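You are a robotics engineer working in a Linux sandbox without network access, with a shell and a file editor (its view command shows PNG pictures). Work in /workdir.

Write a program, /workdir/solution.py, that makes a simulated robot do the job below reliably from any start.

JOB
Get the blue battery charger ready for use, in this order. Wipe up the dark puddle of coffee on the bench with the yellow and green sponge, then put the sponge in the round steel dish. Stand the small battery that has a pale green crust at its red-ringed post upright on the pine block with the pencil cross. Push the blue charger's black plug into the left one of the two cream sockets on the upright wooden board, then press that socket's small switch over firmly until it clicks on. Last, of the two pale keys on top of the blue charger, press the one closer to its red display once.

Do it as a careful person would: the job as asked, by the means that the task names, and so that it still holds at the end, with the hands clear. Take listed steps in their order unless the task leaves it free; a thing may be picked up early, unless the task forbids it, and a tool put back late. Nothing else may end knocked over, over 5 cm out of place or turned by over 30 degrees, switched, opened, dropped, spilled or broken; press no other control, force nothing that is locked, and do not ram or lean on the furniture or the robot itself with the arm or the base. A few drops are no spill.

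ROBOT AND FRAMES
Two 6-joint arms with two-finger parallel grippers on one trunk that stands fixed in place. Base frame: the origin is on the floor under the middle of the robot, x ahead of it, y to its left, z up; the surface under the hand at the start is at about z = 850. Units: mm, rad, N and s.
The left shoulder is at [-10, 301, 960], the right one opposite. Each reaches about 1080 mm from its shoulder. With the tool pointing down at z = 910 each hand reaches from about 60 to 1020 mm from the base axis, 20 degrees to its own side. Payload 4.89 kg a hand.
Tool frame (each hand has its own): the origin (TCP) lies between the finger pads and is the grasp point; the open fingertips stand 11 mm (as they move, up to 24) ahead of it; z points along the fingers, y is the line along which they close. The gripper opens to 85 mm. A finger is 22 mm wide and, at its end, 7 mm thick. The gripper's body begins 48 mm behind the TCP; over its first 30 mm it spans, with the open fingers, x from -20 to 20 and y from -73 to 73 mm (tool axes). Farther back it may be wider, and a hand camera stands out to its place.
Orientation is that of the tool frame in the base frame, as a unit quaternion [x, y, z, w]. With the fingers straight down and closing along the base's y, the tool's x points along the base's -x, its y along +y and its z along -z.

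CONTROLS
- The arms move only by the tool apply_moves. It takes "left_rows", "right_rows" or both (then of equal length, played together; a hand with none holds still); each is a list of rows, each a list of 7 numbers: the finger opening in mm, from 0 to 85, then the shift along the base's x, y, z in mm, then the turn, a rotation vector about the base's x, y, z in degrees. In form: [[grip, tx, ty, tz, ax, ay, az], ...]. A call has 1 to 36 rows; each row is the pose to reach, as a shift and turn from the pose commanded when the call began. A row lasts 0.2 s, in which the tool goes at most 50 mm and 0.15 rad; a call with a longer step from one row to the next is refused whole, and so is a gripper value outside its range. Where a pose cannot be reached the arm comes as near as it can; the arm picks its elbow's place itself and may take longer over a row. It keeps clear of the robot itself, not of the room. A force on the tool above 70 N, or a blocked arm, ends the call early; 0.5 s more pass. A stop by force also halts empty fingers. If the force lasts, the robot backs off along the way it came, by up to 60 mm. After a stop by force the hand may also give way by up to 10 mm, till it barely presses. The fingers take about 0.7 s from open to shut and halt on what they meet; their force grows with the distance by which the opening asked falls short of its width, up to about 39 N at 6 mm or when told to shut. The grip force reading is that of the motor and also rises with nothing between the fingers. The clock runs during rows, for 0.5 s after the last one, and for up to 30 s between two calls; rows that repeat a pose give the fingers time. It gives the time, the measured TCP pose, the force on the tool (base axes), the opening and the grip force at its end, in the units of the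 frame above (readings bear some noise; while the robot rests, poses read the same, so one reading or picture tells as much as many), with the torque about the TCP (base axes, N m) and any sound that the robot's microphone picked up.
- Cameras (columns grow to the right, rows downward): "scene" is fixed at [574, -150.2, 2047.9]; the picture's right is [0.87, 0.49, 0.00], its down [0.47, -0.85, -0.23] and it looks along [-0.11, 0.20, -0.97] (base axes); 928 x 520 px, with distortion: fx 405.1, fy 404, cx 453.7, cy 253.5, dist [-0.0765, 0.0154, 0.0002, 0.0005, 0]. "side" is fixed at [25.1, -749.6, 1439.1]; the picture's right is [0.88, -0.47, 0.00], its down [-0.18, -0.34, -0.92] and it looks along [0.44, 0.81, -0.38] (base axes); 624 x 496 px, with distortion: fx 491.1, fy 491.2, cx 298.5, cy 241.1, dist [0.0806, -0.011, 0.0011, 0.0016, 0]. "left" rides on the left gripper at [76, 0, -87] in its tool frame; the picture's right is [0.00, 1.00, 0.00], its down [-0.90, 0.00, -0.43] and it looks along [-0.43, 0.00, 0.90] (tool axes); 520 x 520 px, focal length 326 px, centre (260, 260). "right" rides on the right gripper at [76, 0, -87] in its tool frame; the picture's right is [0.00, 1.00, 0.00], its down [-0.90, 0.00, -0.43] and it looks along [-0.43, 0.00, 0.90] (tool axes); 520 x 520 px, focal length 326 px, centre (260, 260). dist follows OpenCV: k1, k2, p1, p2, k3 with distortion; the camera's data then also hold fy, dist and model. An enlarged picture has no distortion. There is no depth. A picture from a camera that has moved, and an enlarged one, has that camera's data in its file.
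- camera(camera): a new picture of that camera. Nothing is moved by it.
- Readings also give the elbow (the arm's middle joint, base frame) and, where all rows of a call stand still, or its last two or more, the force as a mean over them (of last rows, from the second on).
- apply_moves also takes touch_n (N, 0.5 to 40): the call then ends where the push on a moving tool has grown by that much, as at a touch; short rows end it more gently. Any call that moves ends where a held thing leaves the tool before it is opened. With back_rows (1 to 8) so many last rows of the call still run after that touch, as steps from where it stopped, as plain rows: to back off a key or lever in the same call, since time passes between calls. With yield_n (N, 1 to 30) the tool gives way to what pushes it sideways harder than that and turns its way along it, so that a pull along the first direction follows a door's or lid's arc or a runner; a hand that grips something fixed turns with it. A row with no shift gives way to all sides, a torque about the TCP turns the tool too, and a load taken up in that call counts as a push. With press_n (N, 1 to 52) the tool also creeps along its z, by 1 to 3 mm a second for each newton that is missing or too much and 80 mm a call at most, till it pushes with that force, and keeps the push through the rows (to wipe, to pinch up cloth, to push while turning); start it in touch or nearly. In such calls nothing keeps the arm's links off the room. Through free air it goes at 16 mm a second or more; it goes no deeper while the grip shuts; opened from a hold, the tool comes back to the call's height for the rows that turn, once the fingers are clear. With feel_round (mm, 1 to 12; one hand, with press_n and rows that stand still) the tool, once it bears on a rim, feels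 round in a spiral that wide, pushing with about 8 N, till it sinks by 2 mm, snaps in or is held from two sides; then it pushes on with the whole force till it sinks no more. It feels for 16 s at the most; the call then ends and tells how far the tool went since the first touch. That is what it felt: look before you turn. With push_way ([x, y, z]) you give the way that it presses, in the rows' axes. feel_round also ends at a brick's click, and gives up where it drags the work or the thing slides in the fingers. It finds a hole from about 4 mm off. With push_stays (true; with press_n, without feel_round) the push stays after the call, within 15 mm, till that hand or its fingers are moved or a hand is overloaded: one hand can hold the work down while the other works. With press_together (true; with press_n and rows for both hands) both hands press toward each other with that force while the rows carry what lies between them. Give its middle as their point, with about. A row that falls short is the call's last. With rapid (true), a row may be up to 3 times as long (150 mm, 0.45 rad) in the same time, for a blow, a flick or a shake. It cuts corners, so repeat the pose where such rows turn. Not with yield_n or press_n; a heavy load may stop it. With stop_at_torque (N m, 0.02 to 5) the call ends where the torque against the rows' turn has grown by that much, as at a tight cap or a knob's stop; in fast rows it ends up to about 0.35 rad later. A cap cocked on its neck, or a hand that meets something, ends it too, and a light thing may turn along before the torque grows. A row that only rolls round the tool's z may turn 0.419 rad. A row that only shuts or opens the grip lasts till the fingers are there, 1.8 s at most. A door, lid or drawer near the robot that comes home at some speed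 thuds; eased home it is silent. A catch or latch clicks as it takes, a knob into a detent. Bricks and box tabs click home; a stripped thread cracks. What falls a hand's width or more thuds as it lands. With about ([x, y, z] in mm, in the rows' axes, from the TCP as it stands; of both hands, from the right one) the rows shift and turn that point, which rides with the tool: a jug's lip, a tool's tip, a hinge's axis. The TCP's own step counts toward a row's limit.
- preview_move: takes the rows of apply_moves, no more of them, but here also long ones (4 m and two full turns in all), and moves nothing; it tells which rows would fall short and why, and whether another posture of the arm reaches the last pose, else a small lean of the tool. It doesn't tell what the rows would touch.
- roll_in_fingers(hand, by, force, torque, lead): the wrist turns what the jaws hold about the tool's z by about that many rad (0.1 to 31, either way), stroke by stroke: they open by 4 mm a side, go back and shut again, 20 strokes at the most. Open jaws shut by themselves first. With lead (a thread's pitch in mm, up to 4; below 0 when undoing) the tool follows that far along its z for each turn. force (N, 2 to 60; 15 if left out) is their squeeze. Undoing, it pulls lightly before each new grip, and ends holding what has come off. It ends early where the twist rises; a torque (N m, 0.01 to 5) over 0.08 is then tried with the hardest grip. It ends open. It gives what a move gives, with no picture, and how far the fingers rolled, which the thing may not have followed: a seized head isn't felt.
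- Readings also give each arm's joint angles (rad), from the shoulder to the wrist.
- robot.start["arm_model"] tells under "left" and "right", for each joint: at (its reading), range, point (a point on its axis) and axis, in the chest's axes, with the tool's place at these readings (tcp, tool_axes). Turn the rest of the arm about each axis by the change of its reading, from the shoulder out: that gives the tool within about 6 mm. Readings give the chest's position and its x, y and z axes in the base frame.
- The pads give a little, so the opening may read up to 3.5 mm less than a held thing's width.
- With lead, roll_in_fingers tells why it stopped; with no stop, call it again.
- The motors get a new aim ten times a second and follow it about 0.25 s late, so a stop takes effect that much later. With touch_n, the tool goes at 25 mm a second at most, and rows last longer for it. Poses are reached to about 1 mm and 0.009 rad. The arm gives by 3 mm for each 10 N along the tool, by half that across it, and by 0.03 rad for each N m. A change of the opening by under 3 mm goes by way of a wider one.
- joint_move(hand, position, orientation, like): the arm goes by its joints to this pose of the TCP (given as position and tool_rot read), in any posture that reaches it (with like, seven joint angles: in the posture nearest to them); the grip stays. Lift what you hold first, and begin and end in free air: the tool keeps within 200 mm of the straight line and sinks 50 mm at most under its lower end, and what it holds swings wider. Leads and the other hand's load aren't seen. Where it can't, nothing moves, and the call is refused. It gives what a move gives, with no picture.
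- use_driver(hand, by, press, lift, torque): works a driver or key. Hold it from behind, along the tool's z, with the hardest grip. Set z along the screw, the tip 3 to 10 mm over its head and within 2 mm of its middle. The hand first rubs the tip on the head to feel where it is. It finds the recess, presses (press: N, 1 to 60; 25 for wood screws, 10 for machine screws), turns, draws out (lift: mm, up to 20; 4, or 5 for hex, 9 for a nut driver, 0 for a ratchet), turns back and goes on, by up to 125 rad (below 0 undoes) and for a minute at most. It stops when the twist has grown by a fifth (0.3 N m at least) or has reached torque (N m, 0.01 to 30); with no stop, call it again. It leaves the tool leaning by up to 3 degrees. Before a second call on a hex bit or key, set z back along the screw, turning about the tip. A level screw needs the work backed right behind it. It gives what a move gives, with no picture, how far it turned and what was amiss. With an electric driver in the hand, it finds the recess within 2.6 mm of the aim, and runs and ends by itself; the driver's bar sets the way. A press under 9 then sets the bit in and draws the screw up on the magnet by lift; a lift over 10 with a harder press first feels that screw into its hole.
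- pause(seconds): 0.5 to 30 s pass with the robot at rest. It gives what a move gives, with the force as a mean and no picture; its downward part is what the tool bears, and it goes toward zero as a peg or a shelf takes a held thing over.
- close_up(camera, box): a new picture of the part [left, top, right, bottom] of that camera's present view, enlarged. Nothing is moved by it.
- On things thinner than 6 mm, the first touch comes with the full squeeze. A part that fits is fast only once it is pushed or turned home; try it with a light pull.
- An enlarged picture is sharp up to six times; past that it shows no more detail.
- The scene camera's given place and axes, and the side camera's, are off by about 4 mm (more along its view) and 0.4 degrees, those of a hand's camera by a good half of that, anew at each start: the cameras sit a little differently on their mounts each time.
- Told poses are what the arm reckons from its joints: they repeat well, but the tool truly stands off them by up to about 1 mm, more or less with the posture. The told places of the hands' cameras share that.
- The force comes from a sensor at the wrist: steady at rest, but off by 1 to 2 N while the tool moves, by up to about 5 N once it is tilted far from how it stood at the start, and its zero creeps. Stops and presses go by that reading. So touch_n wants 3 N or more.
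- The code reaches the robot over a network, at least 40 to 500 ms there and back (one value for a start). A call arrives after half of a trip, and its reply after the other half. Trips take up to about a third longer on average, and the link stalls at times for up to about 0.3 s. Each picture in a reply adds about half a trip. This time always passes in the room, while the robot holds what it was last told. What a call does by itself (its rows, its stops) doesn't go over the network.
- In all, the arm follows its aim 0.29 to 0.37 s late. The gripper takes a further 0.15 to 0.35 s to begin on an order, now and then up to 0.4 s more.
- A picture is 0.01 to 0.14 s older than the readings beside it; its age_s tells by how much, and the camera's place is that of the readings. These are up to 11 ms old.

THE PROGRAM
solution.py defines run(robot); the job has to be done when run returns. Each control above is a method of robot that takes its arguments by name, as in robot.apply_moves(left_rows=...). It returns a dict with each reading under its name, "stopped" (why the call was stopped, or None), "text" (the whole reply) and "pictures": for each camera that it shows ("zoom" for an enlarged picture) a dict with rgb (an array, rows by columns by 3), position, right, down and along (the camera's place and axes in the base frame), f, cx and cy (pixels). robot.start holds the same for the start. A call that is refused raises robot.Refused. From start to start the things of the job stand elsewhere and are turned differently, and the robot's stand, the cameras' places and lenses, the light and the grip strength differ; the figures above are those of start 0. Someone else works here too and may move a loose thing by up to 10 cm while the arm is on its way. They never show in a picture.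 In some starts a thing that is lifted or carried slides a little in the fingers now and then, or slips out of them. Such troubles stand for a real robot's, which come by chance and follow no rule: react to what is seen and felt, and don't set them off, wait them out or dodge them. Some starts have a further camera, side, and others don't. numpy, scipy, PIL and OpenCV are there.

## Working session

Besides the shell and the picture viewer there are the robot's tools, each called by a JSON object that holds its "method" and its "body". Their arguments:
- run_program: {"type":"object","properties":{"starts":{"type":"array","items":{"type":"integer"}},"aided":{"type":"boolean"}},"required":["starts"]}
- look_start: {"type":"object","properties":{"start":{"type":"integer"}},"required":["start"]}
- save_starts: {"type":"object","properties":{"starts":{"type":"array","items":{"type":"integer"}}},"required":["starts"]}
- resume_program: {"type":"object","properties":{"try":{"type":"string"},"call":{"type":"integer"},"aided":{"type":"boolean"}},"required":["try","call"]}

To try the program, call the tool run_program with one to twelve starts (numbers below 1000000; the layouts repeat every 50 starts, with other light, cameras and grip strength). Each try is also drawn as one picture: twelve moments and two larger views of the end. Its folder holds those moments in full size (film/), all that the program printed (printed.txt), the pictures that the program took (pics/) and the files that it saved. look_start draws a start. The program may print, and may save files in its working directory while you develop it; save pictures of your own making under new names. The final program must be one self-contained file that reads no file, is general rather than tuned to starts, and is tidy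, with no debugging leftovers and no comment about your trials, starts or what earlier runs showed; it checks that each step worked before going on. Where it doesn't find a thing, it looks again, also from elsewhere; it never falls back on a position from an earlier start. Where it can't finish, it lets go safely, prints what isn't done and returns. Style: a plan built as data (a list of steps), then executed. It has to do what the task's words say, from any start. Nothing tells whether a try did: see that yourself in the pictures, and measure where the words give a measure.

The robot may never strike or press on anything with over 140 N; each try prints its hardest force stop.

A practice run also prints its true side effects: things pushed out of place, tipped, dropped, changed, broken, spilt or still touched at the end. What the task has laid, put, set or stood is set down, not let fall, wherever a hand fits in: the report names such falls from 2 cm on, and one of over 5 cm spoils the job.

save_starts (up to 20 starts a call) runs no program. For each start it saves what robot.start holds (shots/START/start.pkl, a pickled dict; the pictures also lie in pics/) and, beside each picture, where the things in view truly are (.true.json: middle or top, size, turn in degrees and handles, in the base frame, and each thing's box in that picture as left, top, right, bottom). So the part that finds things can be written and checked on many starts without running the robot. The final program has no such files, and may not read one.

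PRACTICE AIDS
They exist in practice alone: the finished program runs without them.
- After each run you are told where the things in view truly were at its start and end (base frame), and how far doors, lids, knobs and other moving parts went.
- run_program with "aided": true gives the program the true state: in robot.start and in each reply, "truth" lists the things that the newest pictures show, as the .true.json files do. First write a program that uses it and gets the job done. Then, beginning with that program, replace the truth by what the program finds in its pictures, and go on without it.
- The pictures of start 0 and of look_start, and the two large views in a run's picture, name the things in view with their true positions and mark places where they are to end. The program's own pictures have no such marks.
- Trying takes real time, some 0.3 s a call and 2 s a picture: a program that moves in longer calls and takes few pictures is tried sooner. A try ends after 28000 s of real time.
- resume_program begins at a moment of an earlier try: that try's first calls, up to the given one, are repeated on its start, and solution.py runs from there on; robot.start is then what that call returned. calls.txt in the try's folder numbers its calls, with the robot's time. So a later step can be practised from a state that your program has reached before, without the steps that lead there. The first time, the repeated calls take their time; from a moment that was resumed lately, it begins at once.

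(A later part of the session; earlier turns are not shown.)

```bash
cd /workdir && ls && wc -l src/* && cat runs/024_start119/log.txt | tail -150 | cut -c1-220
```

```text
__pycache__
build.sh
dat.py
dev.py
ed.py
ex1.py
ex2.py
ex3.py
ex4.py
exp1.py
exp2.py
exp3.py
ins.py
lib.py
lib0.py
mkplugs.py
mkset.py
mkviews.py
mont.py
pics
pics.py
resume.py
runs
shots
show_truth.py
solution.py
solution_020.py
src
src_016
src_019
src_020
start0
t1.py
t10.py
t11.py
t12.py
t13.py
t14.py
t15.py
t16.py
t17.py
t18.py
t19.py
t2.py
t20.py
t21.py
t22.py
t23.py
t24.py
t25.py
t26.py
t27.py
t28.py
t29.py
t3.py
t30.py
t31.py
t32.py
t33.py
t34.py
t35.py
t36.py
t37.py
t38.py
t39.py
t4.py
t40.py
t41.py
t42.py
t5.py
t6.py
t7.py
t8.py
t9.py
t_kin.py
v
views.pkl
   253 src/a_core.py
   220 src/b_view.py
   243 src/c_find.py
   189 src/d_plug.py
   116 src/e_fixed.py
   168 src/f_room.py
   269 src/g_job.py
   307 src/h_steps.py
   520 src/i_power.py
    42 src/z_run.py
  2327 total
   # fit 0.62 [0.66 0.63 0.45] [ 546.37  -14.49 1017.01] z [0.82 0.56 0.08] x [-0.48  0.77 -0.43] vs first guess 16.95 [-0.08  0.99  5.91] off [1.09 0.42 0.09]
186 t457.3 r [499.9, -99.2, 1031.3] F[-3.3, -1.9, 1.6] T[-0.01, -0.11, -0.25] o85.1/0.1  grasp_plug < hand_over < plug_in  
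187 pic right close_picture < grasp_plug < hand_over < plug_in
   # SHIFT [-0.05  0.07 -0.46]
188 t459.4 r [500.0, -99.3, 1031.2] F[-3.6, -1.9, 1.5] T[0.0, -0.12, -0.28] o54.4/0.0  set_grip < grasp_plug < hand_over < plug_in  
189 t461.4 r [516.4, -66.1, 1024.2] F[-3.6, -1.8, 1.2] T[0.04, -0.13, -0.29] o54.4/0.1  grasp_plug < hand_over < plug_in  
190 t464.6 r [532.2, -32.9, 1018.9] F[-3.3, -2.2, 1.7] T[-0.03, -0.11, -0.22] o54.4/0.1 {'touch_n': 6.0} feel < grasp_plug < hand_over < plug_in  
   # WINDING 75.52
191 t466.7 r [532.6, -32.7, 1018.9] F[-3.5, -2.1, 1.2] T[-0.01, -0.17, -0.25] o36.6/20.9  set_grip < close_on < grasp_plug < hand_over < plug_in  
   # WINDING 75.04
192 t468.7 l [535.8, 14.1, 1009.4] F[0.9, -2.5, -2.7] T[-0.02, 0.37, -0.34] o31.8/0.1  set_grip < release < release < plug_in  
193 t471.5 l [610.5, 52.4, 1042.7] F[0.6, -2.2, -2.5] T[-0.01, 0.32, -0.29] o31.8/0.1  plug_in  
194 t473.6 l [610.4, 52.3, 1042.6] F[0.6, -2.2, -2.4] T[-0.01, 0.3, -0.3] o85.1/0.1  set_grip < plug_in  
195 t478.6 l [359.8, 439.9, 1260.2] F[0.5, -0.1, -0.7] T[0.03, 0.05, -0.02] o85.1/0.1  park < plug_in  
   # STATE insert_plug call 195 t 478.6
196 t483.1 r [564.6, -250.7, 993.6] F[-1.2, -1.9, 2.0] T[0.27, 0.15, 0.32] o36.6/20.7  line_up < insert_plug < plug_in  
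197 t487.5 l [450.9, -108.2, 1040.6] F[0.8, -0.7, -3.1] T[-0.22, -0.16, -0.06] o85.1/0.0  travel_to_any < view_along < measure_held_plug < line_up < insert_plug  
198 pic left close_picture < view_along < measure_held_plug < line_up < insert_plug
199 t489.8 l [493.1, -75.9, 1041.6] F[0.0, -1.2, -3.9] T[-0.3, -0.21, 0.02] o85.1/0.0  travel_to_any < view_along < measure_held_plug < line_up < insert_plug  
200 pic left close_picture < view_along < measure_held_plug < line_up < insert_plug
201 t492.5 l [593.5, -129.1, 1053.9] F[-0.9, -0.5, -3.5] T[-0.3, -0.07, 0.06] o85.1/0.2  travel_to_any < view_along < measure_held_plug < line_up < insert_plug  
202 pic left close_picture < view_along < measure_held_plug < line_up < insert_plug
203 pic right close_picture < measure_held_plug < line_up < insert_plug < plug_in
   # fit 0.76 [0.75 0.86 0.62] [ 586.34 -250.29  986.6 ] z [ 1.    0.02 -0.02] x [-0.02  0.01 -1.  ] vs first guess 1.24 [0.42 0.98 1.58] off [1.14 0.99 0.95 0.1 ]
   # AIM [ 631.14 -250.53  985.83]
204 t496.1 r [586.9, -250.4, 992.9] F[-1.6, -2.6, 2.3] T[0.3, 0.19, 0.34] o36.6/20.7  close_in < line_up < insert_plug < plug_in  
205 pic left close_picture < close_in < line_up < insert_plug < plug_in
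206 pic right close_picture < close_in < line_up < insert_plug < plug_in
   # fit 0.71 [0.69 0.8  0.65] [ 609.07 -251.61  986.19] z [ 1.   -0.07 -0.01] x [-0.01  0.01 -1.  ] vs first guess 3.91 [ 0.26 -1.3  -0.25] off [0.17 0.14]
207 t498.2 r [586.9, -250.4, 992.4] F[-2.4, -2.3, 2.6] T[0.28, 0.22, 0.34] o36.6/20.7  close_in < line_up < insert_plug < plug_in  
208 pic left close_picture < close_in < line_up < insert_plug < plug_in
209 pic right close_picture < close_in < line_up < insert_plug < plug_in
   # fit 0.69 [0.65 0.77 0.74] [ 609.12 -249.76  985.77] z [ 1.    0.03 -0.01] x [-0.01 -0.01 -1.  ] vs first guess 1.42 [-0.01  0.45 -0.02] off [0.1  0.12]
210 t500.1 r [588.7, -250.5, 991.9] F[-1.9, -2.1, 2.5] T[0.26, 0.21, 0.33] o36.6/20.7  ease_pins_in < insert_plug < plug_in  
211 t501.1 r [589.7, -250.5, 991.9] F[-2.4, -2.5, 2.3] T[0.3, 0.17, 0.38] o36.6/20.8  ease_pins_in < insert_plug < plug_in  
212 t502.1 r [591.8, -251.4, 992.7] F[-2.4, -2.4, 1.9] T[0.29, 0.17, 0.35] o36.6/21.1  ease_pins_in < insert_plug < plug_in  
213 t503.1 r [591.3, -250.8, 993.0] F[-5.7, -4.6, 2.2] T[0.26, 0.15, 0.2] o36.6/20.6  ease_pins_in < insert_plug < plug_in  
214 t511.0 r [602.6, -251.5, 993.3] F[-0.3, -0.7, 2.1] T[0.27, 0.09, 0.27] o36.6/20.9 {'press_n': 16.0, 'push_way': [1, 0, 0], 'feel_round': 2.0} push < ease_pins_in < insert_plug < plug_in STOP stopped in row 10 (right 
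   TEXT t: 511.0 | the right tool went since the first touch: [11.1, -0.5, 0.3] | stopped in row 10 (right hand): it sank and bears again, or is held from two sides; the commanded pose is now the measured one
215 t512.4 r [602.1, -251.4, 993.1] F[3.6, -0.5, 2.7] T[0.28, 0.05, 0.37] o36.6/20.5  ease_pins_in < insert_plug < plug_in  
216 t515.2 r [604.7, -250.6, 993.5] F[-21.6, -0.7, 2.1] T[0.26, 0.23, 0.38] o36.6/20.4 {'press_n': 22.0, 'push_way': [1, 0, 0]} push < ease_pins_in < insert_plug < plug_in  
   # DEPTH True
   # WINDING 124.47
217 t518.1 r [604.7, -250.6, 993.5] F[-1.3, -2.5, 2.1] T[0.27, 0.02, 0.33] o54.4/0.0  set_grip < release < release < insert_plug < plug_in  
218 t520.7 r [552.0, -253.7, 1030.7] F[-0.6, -2.5, 2.2] T[0.28, 0.12, 0.33] o54.4/0.0  insert_plug < plug_in  
219 t525.6 l [359.5, 440.1, 1260.0] F[0.1, -0.8, -0.6] T[0.13, 0.0, -0.01] o85.1/0.1  park < push_plug_home < plug_in  
220 t527.0 r [530.5, -250.4, 988.1] F[-0.5, -2.5, 2.3] T[0.27, 0.13, 0.34] o54.4/0.1  push_plug_home < plug_in  
221 t529.3 r [530.5, -250.5, 988.2] F[-0.5, -2.7, 2.6] T[0.28, 0.16, 0.37] o0.0/16.4  set_grip < push_plug_home < plug_in  
222 t531.3 r [560.4, -249.9, 988.1] F[-1.2, -2.8, 2.1] T[0.28, 0.06, 0.38] o0.0/16.9  push_plug_home < plug_in  
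223 t534.0 r [572.8, -250.6, 988.5] F[-1.8, -2.5, 2.3] T[0.26, 0.12, 0.35] o0.0/11.2 {'touch_n': 5.0} feel < push_plug_home < plug_in STOP stopped in row 10 (right hand): the force on the tool changed by as much as was a
224 t536.8 r [573.9, -250.3, 988.7] F[-29.5, -4.4, 2.6] T[0.28, 0.21, 0.3] o0.0/11.5 {'press_n': 30.0, 'push_way': [1, 0, 0]} push < push_plug_home < plug_in  
225 t539.6 r [575.1, -250.3, 988.8] F[-42.2, -4.5, 3.4] T[0.3, 0.14, 0.33] o0.0/11.1 {'press_n': 42.0, 'push_way': [1, 0, 0]} push < push_plug_home < plug_in  
226 t542.4 r [576.7, -250.3, 989.4] F[-49.1, -5.7, 3.2] T[0.3, 0.15, 0.34] o0.0/11.0 {'press_n': 52.0, 'push_way': [1, 0, 0]} push < push_plug_home < plug_in  
227 t544.7 r [547.1, -250.9, 987.3] F[-0.4, -2.5, 2.0] T[0.26, 0.12, 0.33] o0.0/17.3  push_plug_home < plug_in  
228 t546.1 r [530.3, -250.1, 988.0] F[-0.3, -2.7, 2.3] T[0.3, 0.14, 0.37] o0.0/16.5  push_plug_home < plug_in  
229 t550.9 l [619.0, -128.2, 1058.2] F[-0.7, -0.5, -2.9] T[-0.24, -0.06, 0.04] o85.1/0.1  travel_to_any < view_along < push_plug_home < plug_in  
230 pic left close_picture < view_along < push_plug_home < plug_in
   # SHIFT [-1.75  0.44 -1.35]
   # STATE switch_on call 230 t 550.9
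231 t556.0 l [359.3, 439.4, 1259.8] F[0.2, -0.7, -0.1] T[0.11, -0.01, -0.01] o85.1/0.0  park < switch_on  
232 t558.7 r [578.6, -221.1, 1109.2] F[0.0, -1.8, 0.9] T[0.26, -0.01, 0.11] o0.0/16.5  switch_on  
233 t560.1 r [578.7, -221.1, 1109.2] F[0.5, -1.6, 0.8] T[0.24, 0.05, 0.1] o0.0/17.3  set_grip < switch_on  
234 t562.7 r [608.3, -220.3, 1046.3] F[0.5, -1.4, 1.0] T[0.21, 0.07, 0.1] o0.0/17.1  switch_on  
235 t566.2 r [608.3, -241.3, 1046.0] F[-1.4, 2.3, 1.5] T[0.22, 0.03, 0.1] o0.0/17.5 {'touch_n': 25.0} feel < switch_on STOP stopped in row 14 (right hand): the force on the tool changed by as much as was asked; the comma
   TEXT t: 566.2 | heard: click | stopped in row 14 (right hand): the force on the tool changed by as much as was asked; the commanded pose now lies on the row's line, as far along as the tool got
236 t567.6 r [609.1, -229.7, 1045.9] F[0.3, -1.5, 0.5] T[0.22, 0.0, 0.11] o0.0/16.8  switch_on  
237 t569.9 r [579.0, -228.5, 1109.0] F[0.8, -1.2, 0.5] T[0.18, 0.07, 0.08] o0.0/17.2  switch_on  
238 t572.1 r [579.2, -228.4, 1109.0] F[0.3, -1.3, 0.6] T[0.22, 0.02, 0.08] o85.1/0.0  set_grip < switch_on  
239 t575.3 r [340.0, -420.3, 1260.0] F[0.7, 0.0, 0.3] T[0.01, 0.11, 0.02] o85.1/0.0  park < switch_on  
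240 t579.6 l [842.7, 281.0, 1071.6] F[-0.4, -0.3, -0.2] T[0.04, -0.09, 0.0] o85.1/0.1  travel_to_any < read_charger < switch_on  
241 pic left close_picture < read_charger < switch_on
242 t584.2 l [360.2, 439.7, 1260.1] F[0.2, -0.5, -0.1] T[0.09, 0.01, 0.0] o85.1/0.1  park < push_plug_home < switch_on  
243 t587.6 r [529.9, -250.4, 988.1] F[-1.4, -2.8, 2.5] T[0.29, 0.09, 0.38] o85.1/0.0  push_plug_home < switch_on  
244 t590.0 r [530.0, -250.4, 988.0] F[-0.9, -2.8, 2.6] T[0.29, 0.14, 0.39] o0.0/16.7  set_grip < push_plug_home < switch_on  
245 t592.3 r [560.0, -250.6, 988.0] F[-0.7, -2.7, 1.8] T[0.28, 0.06, 0.37] o0.0/16.5  push_plug_home < switch_on  
246 t595.4 r [575.6, -250.4, 988.3] F[-2.4, -2.5, 2.7] T[0.26, 0.06, 0.35] o0.0/10.5 {'touch_n': 5.0} feel < push_plug_home < switch_on STOP stopped in row 12 (right hand): the force on the tool changed by as much as was
247 t598.2 r [576.1, -250.6, 988.6] F[-30.3, -5.0, 2.3] T[0.25, 0.19, 0.24] o0.0/11.2 {'press_n': 30.0, 'push_way': [1, 0, 0]} push < push_plug_home < switch_on  
248 t601.0 r [576.3, -250.6, 988.5] F[-42.8, -5.0, 2.3] T[0.28, 0.24, 0.29] o0.0/11.1 {'press_n': 42.0, 'push_way': [1, 0, 0]} push < push_plug_home < switch_on  
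249 t603.8 r [576.4, -250.6, 988.6] F[-51.2, -4.5, 2.1] T[0.28, 0.22, 0.29] o0.0/11.0 {'press_n': 52.0, 'push_way': [1, 0, 0]} push < push_plug_home < switch_on  
250 t606.0 r [547.7, -250.6, 987.5] F[-0.7, -3.2, 2.1] T[0.32, 0.1, 0.43] o0.0/17.3  push_plug_home < switch_on  
251 t607.5 r [530.2, -250.5, 988.0] F[-0.3, -2.7, 2.0] T[0.29, 0.12, 0.38] o0.0/17.0  push_plug_home < switch_on  
252 t612.4 l [618.4, -128.1, 1058.1] F[-0.7, -0.4, -2.9] T[-0.25, -0.04, 0.03] o85.1/0.0  travel_to_any < view_along < push_plug_home < switch_on  
253 pic left close_picture < view_along < push_plug_home < switch_on
   # SHIFT [-1.19  0.27 -0.86]
   # Trying to switch the socket on: the charger's display stays dark.
254 t614.2 r [530.2, -250.6, 988.0] F[-0.6, -2.4, 2.2] T[0.27, 0.13, 0.34] o0.0/17.4 {'seconds': 1.0} recover  
255 t615.7 l [618.6, -127.9, 1058.2] F[-0.9, -0.7, -2.8] T[-0.2, -0.07, 0.06] o85.1/0.2  set_grip < recover  
256 t618.5 r [530.2, -250.6, 988.0] F[-0.5, -2.7, 2.3] T[0.28, 0.13, 0.38] o85.1/0.0  set_grip < recover  
257 t623.4 l [359.7, 439.4, 1260.3] F[0.2, -0.7, 0.2] T[0.11, 0.01, -0.01] o85.1/0.0  park < switch_on  
258 t626.0 r [578.6, -221.0, 1110.0] F[0.4, -1.4, 0.9] T[0.22, 0.05, 0.1] o84.7/0.0  switch_on  
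259 t628.4 r [578.6, -221.1, 1110.0] F[0.5, -1.8, 0.8] T[0.27, 0.06, 0.12] o0.0/16.5  set_grip < switch_on  
260 t631.1 r [608.6, -220.5, 1045.5] F[0.2, -1.8, 1.4] T[0.27, 0.07, 0.14] o0.0/16.4  switch_on  
261 t634.6 r [608.0, -241.5, 1046.1] F[-0.7, 2.5, 2.7] T[0.23, 0.07, 0.14] o0.0/16.5 {'touch_n': 25.0} feel < switch_on STOP stopped in row 14 (right hand): the force on the tool changed by as much as was asked; the comm
   TEXT t: 634.6 | stopped in row 14 (right hand): the force on the tool changed by as much as was asked; the commanded pose now lies on the row's line, as far along as the tool got
262 t636.0 r [608.7, -229.6, 1044.8] F[0.3, -1.9, 0.4] T[0.29, -0.01, 0.13] o0.0/16.7  switch_on  
263 t638.2 r [579.7, -228.1, 1109.6] F[0.9, -1.3, 0.2] T[0.2, 0.07, 0.11] o0.0/16.6  switch_on  
264 t640.6 r [579.8, -228.5, 1109.3] F[0.9, -1.6, 0.9] T[0.24, 0.13, 0.11] o84.7/0.0  set_grip < switch_on  
265 t643.9 r [339.7, -419.4, 1260.5] F[1.0, -0.5, -0.2] T[0.09, 0.12, 0.01] o84.7/0.0  park < switch_on  
266 t648.1 l [842.8, 280.8, 1071.3] F[-0.1, 0.0, -0.3] T[0.0, -0.03, 0.0] o85.1/0.0  travel_to_any < read_charger < switch_on  
267 pic left close_picture < read_charger < switch_on
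268 t652.8 l [359.8, 439.9, 1261.0] F[0.3, -0.4, -0.2] T[0.07, 0.02, -0.01] o85.1/0.1  park < push_plug_home < switch_on  
269 t656.2 r [530.3, -251.3, 987.6] F[-0.8, -3.0, 2.7] T[0.31, 0.14, 0.42] o84.7/0.1  push_plug_home < switch_on  
270 t658.4 r [530.2, -251.4, 987.6] F[-0.9, -2.7, 2.3] T[0.28, 0.09, 0.37] o0.0/15.9  set_grip < push_plug_home < switch_on  
271 t660.6 r [560.4, -251.0, 987.8] F[-0.9, -2.8, 2.2] T[0.3, 0.09, 0.38] o0.0/16.1  push_plug_home < switch_on  
272 t663.5 r [575.6, -250.3, 988.6] F[-1.4, -3.0, 2.3] T[0.31, 0.11, 0.41] o0.0/10.8 {'touch_n': 5.0} feel < push_plug_home < switch_on STOP stopped in row 11 (right hand): the force on the tool changed by as much as was
273 t666.4 r [576.2, -250.4, 988.7] F[-30.3, -4.6, 2.2] T[0.28, 0.18, 0.32] o0.0/11.6 {'press_n': 30.0, 'push_way': [1, 0, 0]} push < push_plug_home < switch_on  
274 t669.2 r [576.3, -250.4, 988.8] F[-42.6, -3.8, 2.2] T[0.28, 0.21, 0.32] o0.0/11.3 {'press_n': 42.0, 'push_way': [1, 0, 0]} push < push_plug_home < switch_on  
275 t672.0 r [576.5, -250.3, 988.9] F[-53.5, -5.0, 1.8] T[0.28, 0.19, 0.31] o0.0/11.2 {'press_n': 52.0, 'push_way': [1, 0, 0]} push < push_plug_home < switch_on  
276 t674.2 r [547.1, -251.1, 987.7] F[-0.4, -3.0, 2.1] T[0.32, 0.12, 0.4] o0.0/15.7  push_plug_home < switch_on  
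277 t675.6 r [530.2, -250.4, 987.4] F[-0.1, -2.9, 2.2] T[0.29, 0.16, 0.38] o0.0/15.9  push_plug_home < switch_on  
278 t680.5 l [618.4, -128.8, 1058.0] F[-0.8, 0.1, -3.5] T[-0.35, -0.04, 0.06] o85.1/0.2  travel_to_any < view_along < push_plug_home < switch_on  
279 pic left close_picture < view_along < push_plug_home < switch_on
   # SHIFT [-1.64  0.   -0.  ]
   # Trying to switch the socket on: the charger's display stays dark.
280 t682.4 r [530.3, -250.5, 987.4] F[-0.5, -3.0, 2.2] T[0.31, 0.13, 0.41] o0.0/15.5 {'seconds': 1.0} recover  
281 t683.9 l [618.5, -128.6, 1058.1] F[-0.7, 0.1, -3.5] T[-0.35, -0.04, 0.04] o85.1/0.1  set_grip < recover  
282 t686.3 r [530.3, -250.5, 987.4] F[-0.8, -3.1, 2.0] T[0.31, 0.07, 0.42] o85.1/0.1  set_grip < recover  
283 t691.2 l [360.4, 439.9, 1259.8] F[0.1, -1.0, -0.1] T[0.14, -0.01, 0.0] o85.1/0.1  park < switch_on  
284 t693.8 r [578.6, -220.6, 1109.9] F[0.7, -1.6, 1.1] T[0.25, 0.09, 0.11] o85.1/0.1  switch_on  
285 t696.2 r [578.7, -220.7, 1109.8] F[0.2, -1.5, 0.9] T[0.23, 0.03, 0.11] o0.0/13.4  set_grip < switch_on  
286 t698.9 r [609.3, -220.5, 1045.8] F[0.6, -1.3, 1.2] T[0.2, 0.09, 0.11] o0.0/14.0  switch_on  
287 t702.4 r [607.8, -241.8, 1046.4] F[-0.9, 2.0, 0.7] T[0.28, 0.04, 0.15] o0.0/13.8 {'touch_n': 25.0} feel < switch_on STOP stopped in row 14 (right hand): the force on the tool changed by as much as was asked; the comm
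   TEXT t: 702.4 | stopped in row 14 (right hand): the force on the tool changed by as much as was asked; the commanded pose now lies on the row's line, as far along as the tool got
288 t703.8 r [609.0, -229.5, 1045.8] F[0.4, -1.7, 1.1] T[0.26, 0.04, 0.12] o0.0/13.7  switch_on  
289 t706.0 r [578.7, -229.0, 1109.2] F[0.5, -1.6, 0.4] T[0.24, 0.02, 0.12] o0.0/13.9  switch_on  
290 t708.4 r [578.8, -229.0, 1109.1] F[1.0, -1.7, 0.4] T[0.26, 0.08, 0.12] o85.1/0.1  set_grip < switch_on  
291 t711.7 r [339.9, -418.6, 1259.7] F[0.9, -0.6, 0.4] T[0.1, 0.12, 0.02] o85.1/0.1  park < switch_on  
292 t716.0 l [842.6, 280.3, 1071.9] F[-0.2, -0.3, -0.2] T[0.05, -0.04, 0.0] o85.1/0.0  travel_to_any < read_charger < switch_on  
293 pic left close_picture < read_charger < switch_on
294 t720.5 l [360.5, 440.1, 1260.1] F[0.3, -0.7, 0.1] T[0.11, 0.02, 0.01] o85.1/0.0  park < push_plug_home < switch_on  
295 t724.0 r [530.2, -251.4, 988.4] F[-1.4, -3.0, 2.1] T[0.3, 0.04, 0.4] o85.1/0.0  push_plug_home < switch_on  
296 t726.4 r [530.0, -251.6, 988.6] F[-0.9, -3.4, 2.2] T[0.33, 0.08, 0.45] o0.0/17.0  set_grip < push_plug_home < switch_on  
297 t728.6 r [560.3, -250.3, 987.5] F[-1.3, -2.5, 1.5] T[0.26, -0.03, 0.34] o0.0/16.9  push_plug_home < switch_on  
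298 t731.5 r [575.7, -250.6, 988.2] F[-1.3, -2.9, 2.0] T[0.3, 0.07, 0.38] o0.0/11.0 {'touch_n': 5.0} feel < push_plug_home < switch_on STOP stopped in row 11 (right hand): the force on the tool changed by as much as was 
299 t734.3 r [576.2, -250.4, 988.3] F[-30.3, -4.8, 2.1] T[0.3, 0.17, 0.34] o0.0/11.0 {'press_n': 30.0, 'push_way': [1, 0, 0]} push < push_plug_home < switch_on  
300 t737.1 r [576.3, -250.4, 988.4] F[-43.0, -4.3, 2.4] T[0.25, 0.2, 0.33] o0.0/11.3 {'press_n': 42.0, 'push_way': [1, 0, 0]} push < push_plug_home < switch_on  
301 t739.9 r [576.4, -250.3, 988.5] F[-53.6, -5.4, 2.0] T[0.29, 0.21, 0.29] o0.0/10.8 {'press_n': 52.0, 'push_way': [1, 0, 0]} push < push_plug_home < switch_on  
302 t742.2 r [547.1, -250.8, 987.7] F[-0.8, -3.1, 2.2] T[0.32, 0.11, 0.43] o0.0/17.3  push_plug_home < switch_on  
303 t743.6 r [530.6, -251.0, 988.0] F[-0.3, -3.0, 2.1] T[0.33, 0.11, 0.4] o0.0/17.0  push_plug_home < switch_on  
304 t748.5 l [618.4, -128.1, 1057.8] F[-0.8, -0.5, -3.0] T[-0.25, -0.06, 0.05] o85.1/0.0  travel_to_any < view_along < push_plug_home < switch_on  
305 pic left close_picture < view_along < push_plug_home < switch_on
   # SHIFT None
   # Trying to switch the socket on: the plug does not go home.
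   # STATE let_go call 305 t 748.5
306 t750.4 r [530.7, -251.1, 988.0] F[-0.8, -2.4, 1.7] T[0.28, 0.04, 0.33] o0.0/17.1 {'seconds': 1.0} recover < let_go  
307 t751.8 l [618.6, -128.0, 1057.9] F[-0.4, -0.5, -3.2] T[-0.28, -0.02, 0.01] o85.1/0.0  set_grip < recover < let_go  
308 t754.3 r [530.6, -251.1, 988.0] F[-0.6, -2.9, 1.6] T[0.31, 0.04, 0.39] o85.1/0.0  set_grip < recover < let_go  
309 t759.1 l [360.1, 438.8, 1260.3] F[0.5, -0.7, 0.3] T[0.1, 0.05, 0.0] o85.1/0.0  park < clear_hands < let_go  
310 t762.6 r [339.7, -419.6, 1260.2] F[0.5, -0.7, -0.2] T[0.1, 0.07, 0.01] o85.1/0.1  park < clear_hands < let_go  
   # Not done: switch the socket on; press the key nearer the display; see that the sponge and the battery have stayed in place; take the hands clear.
```

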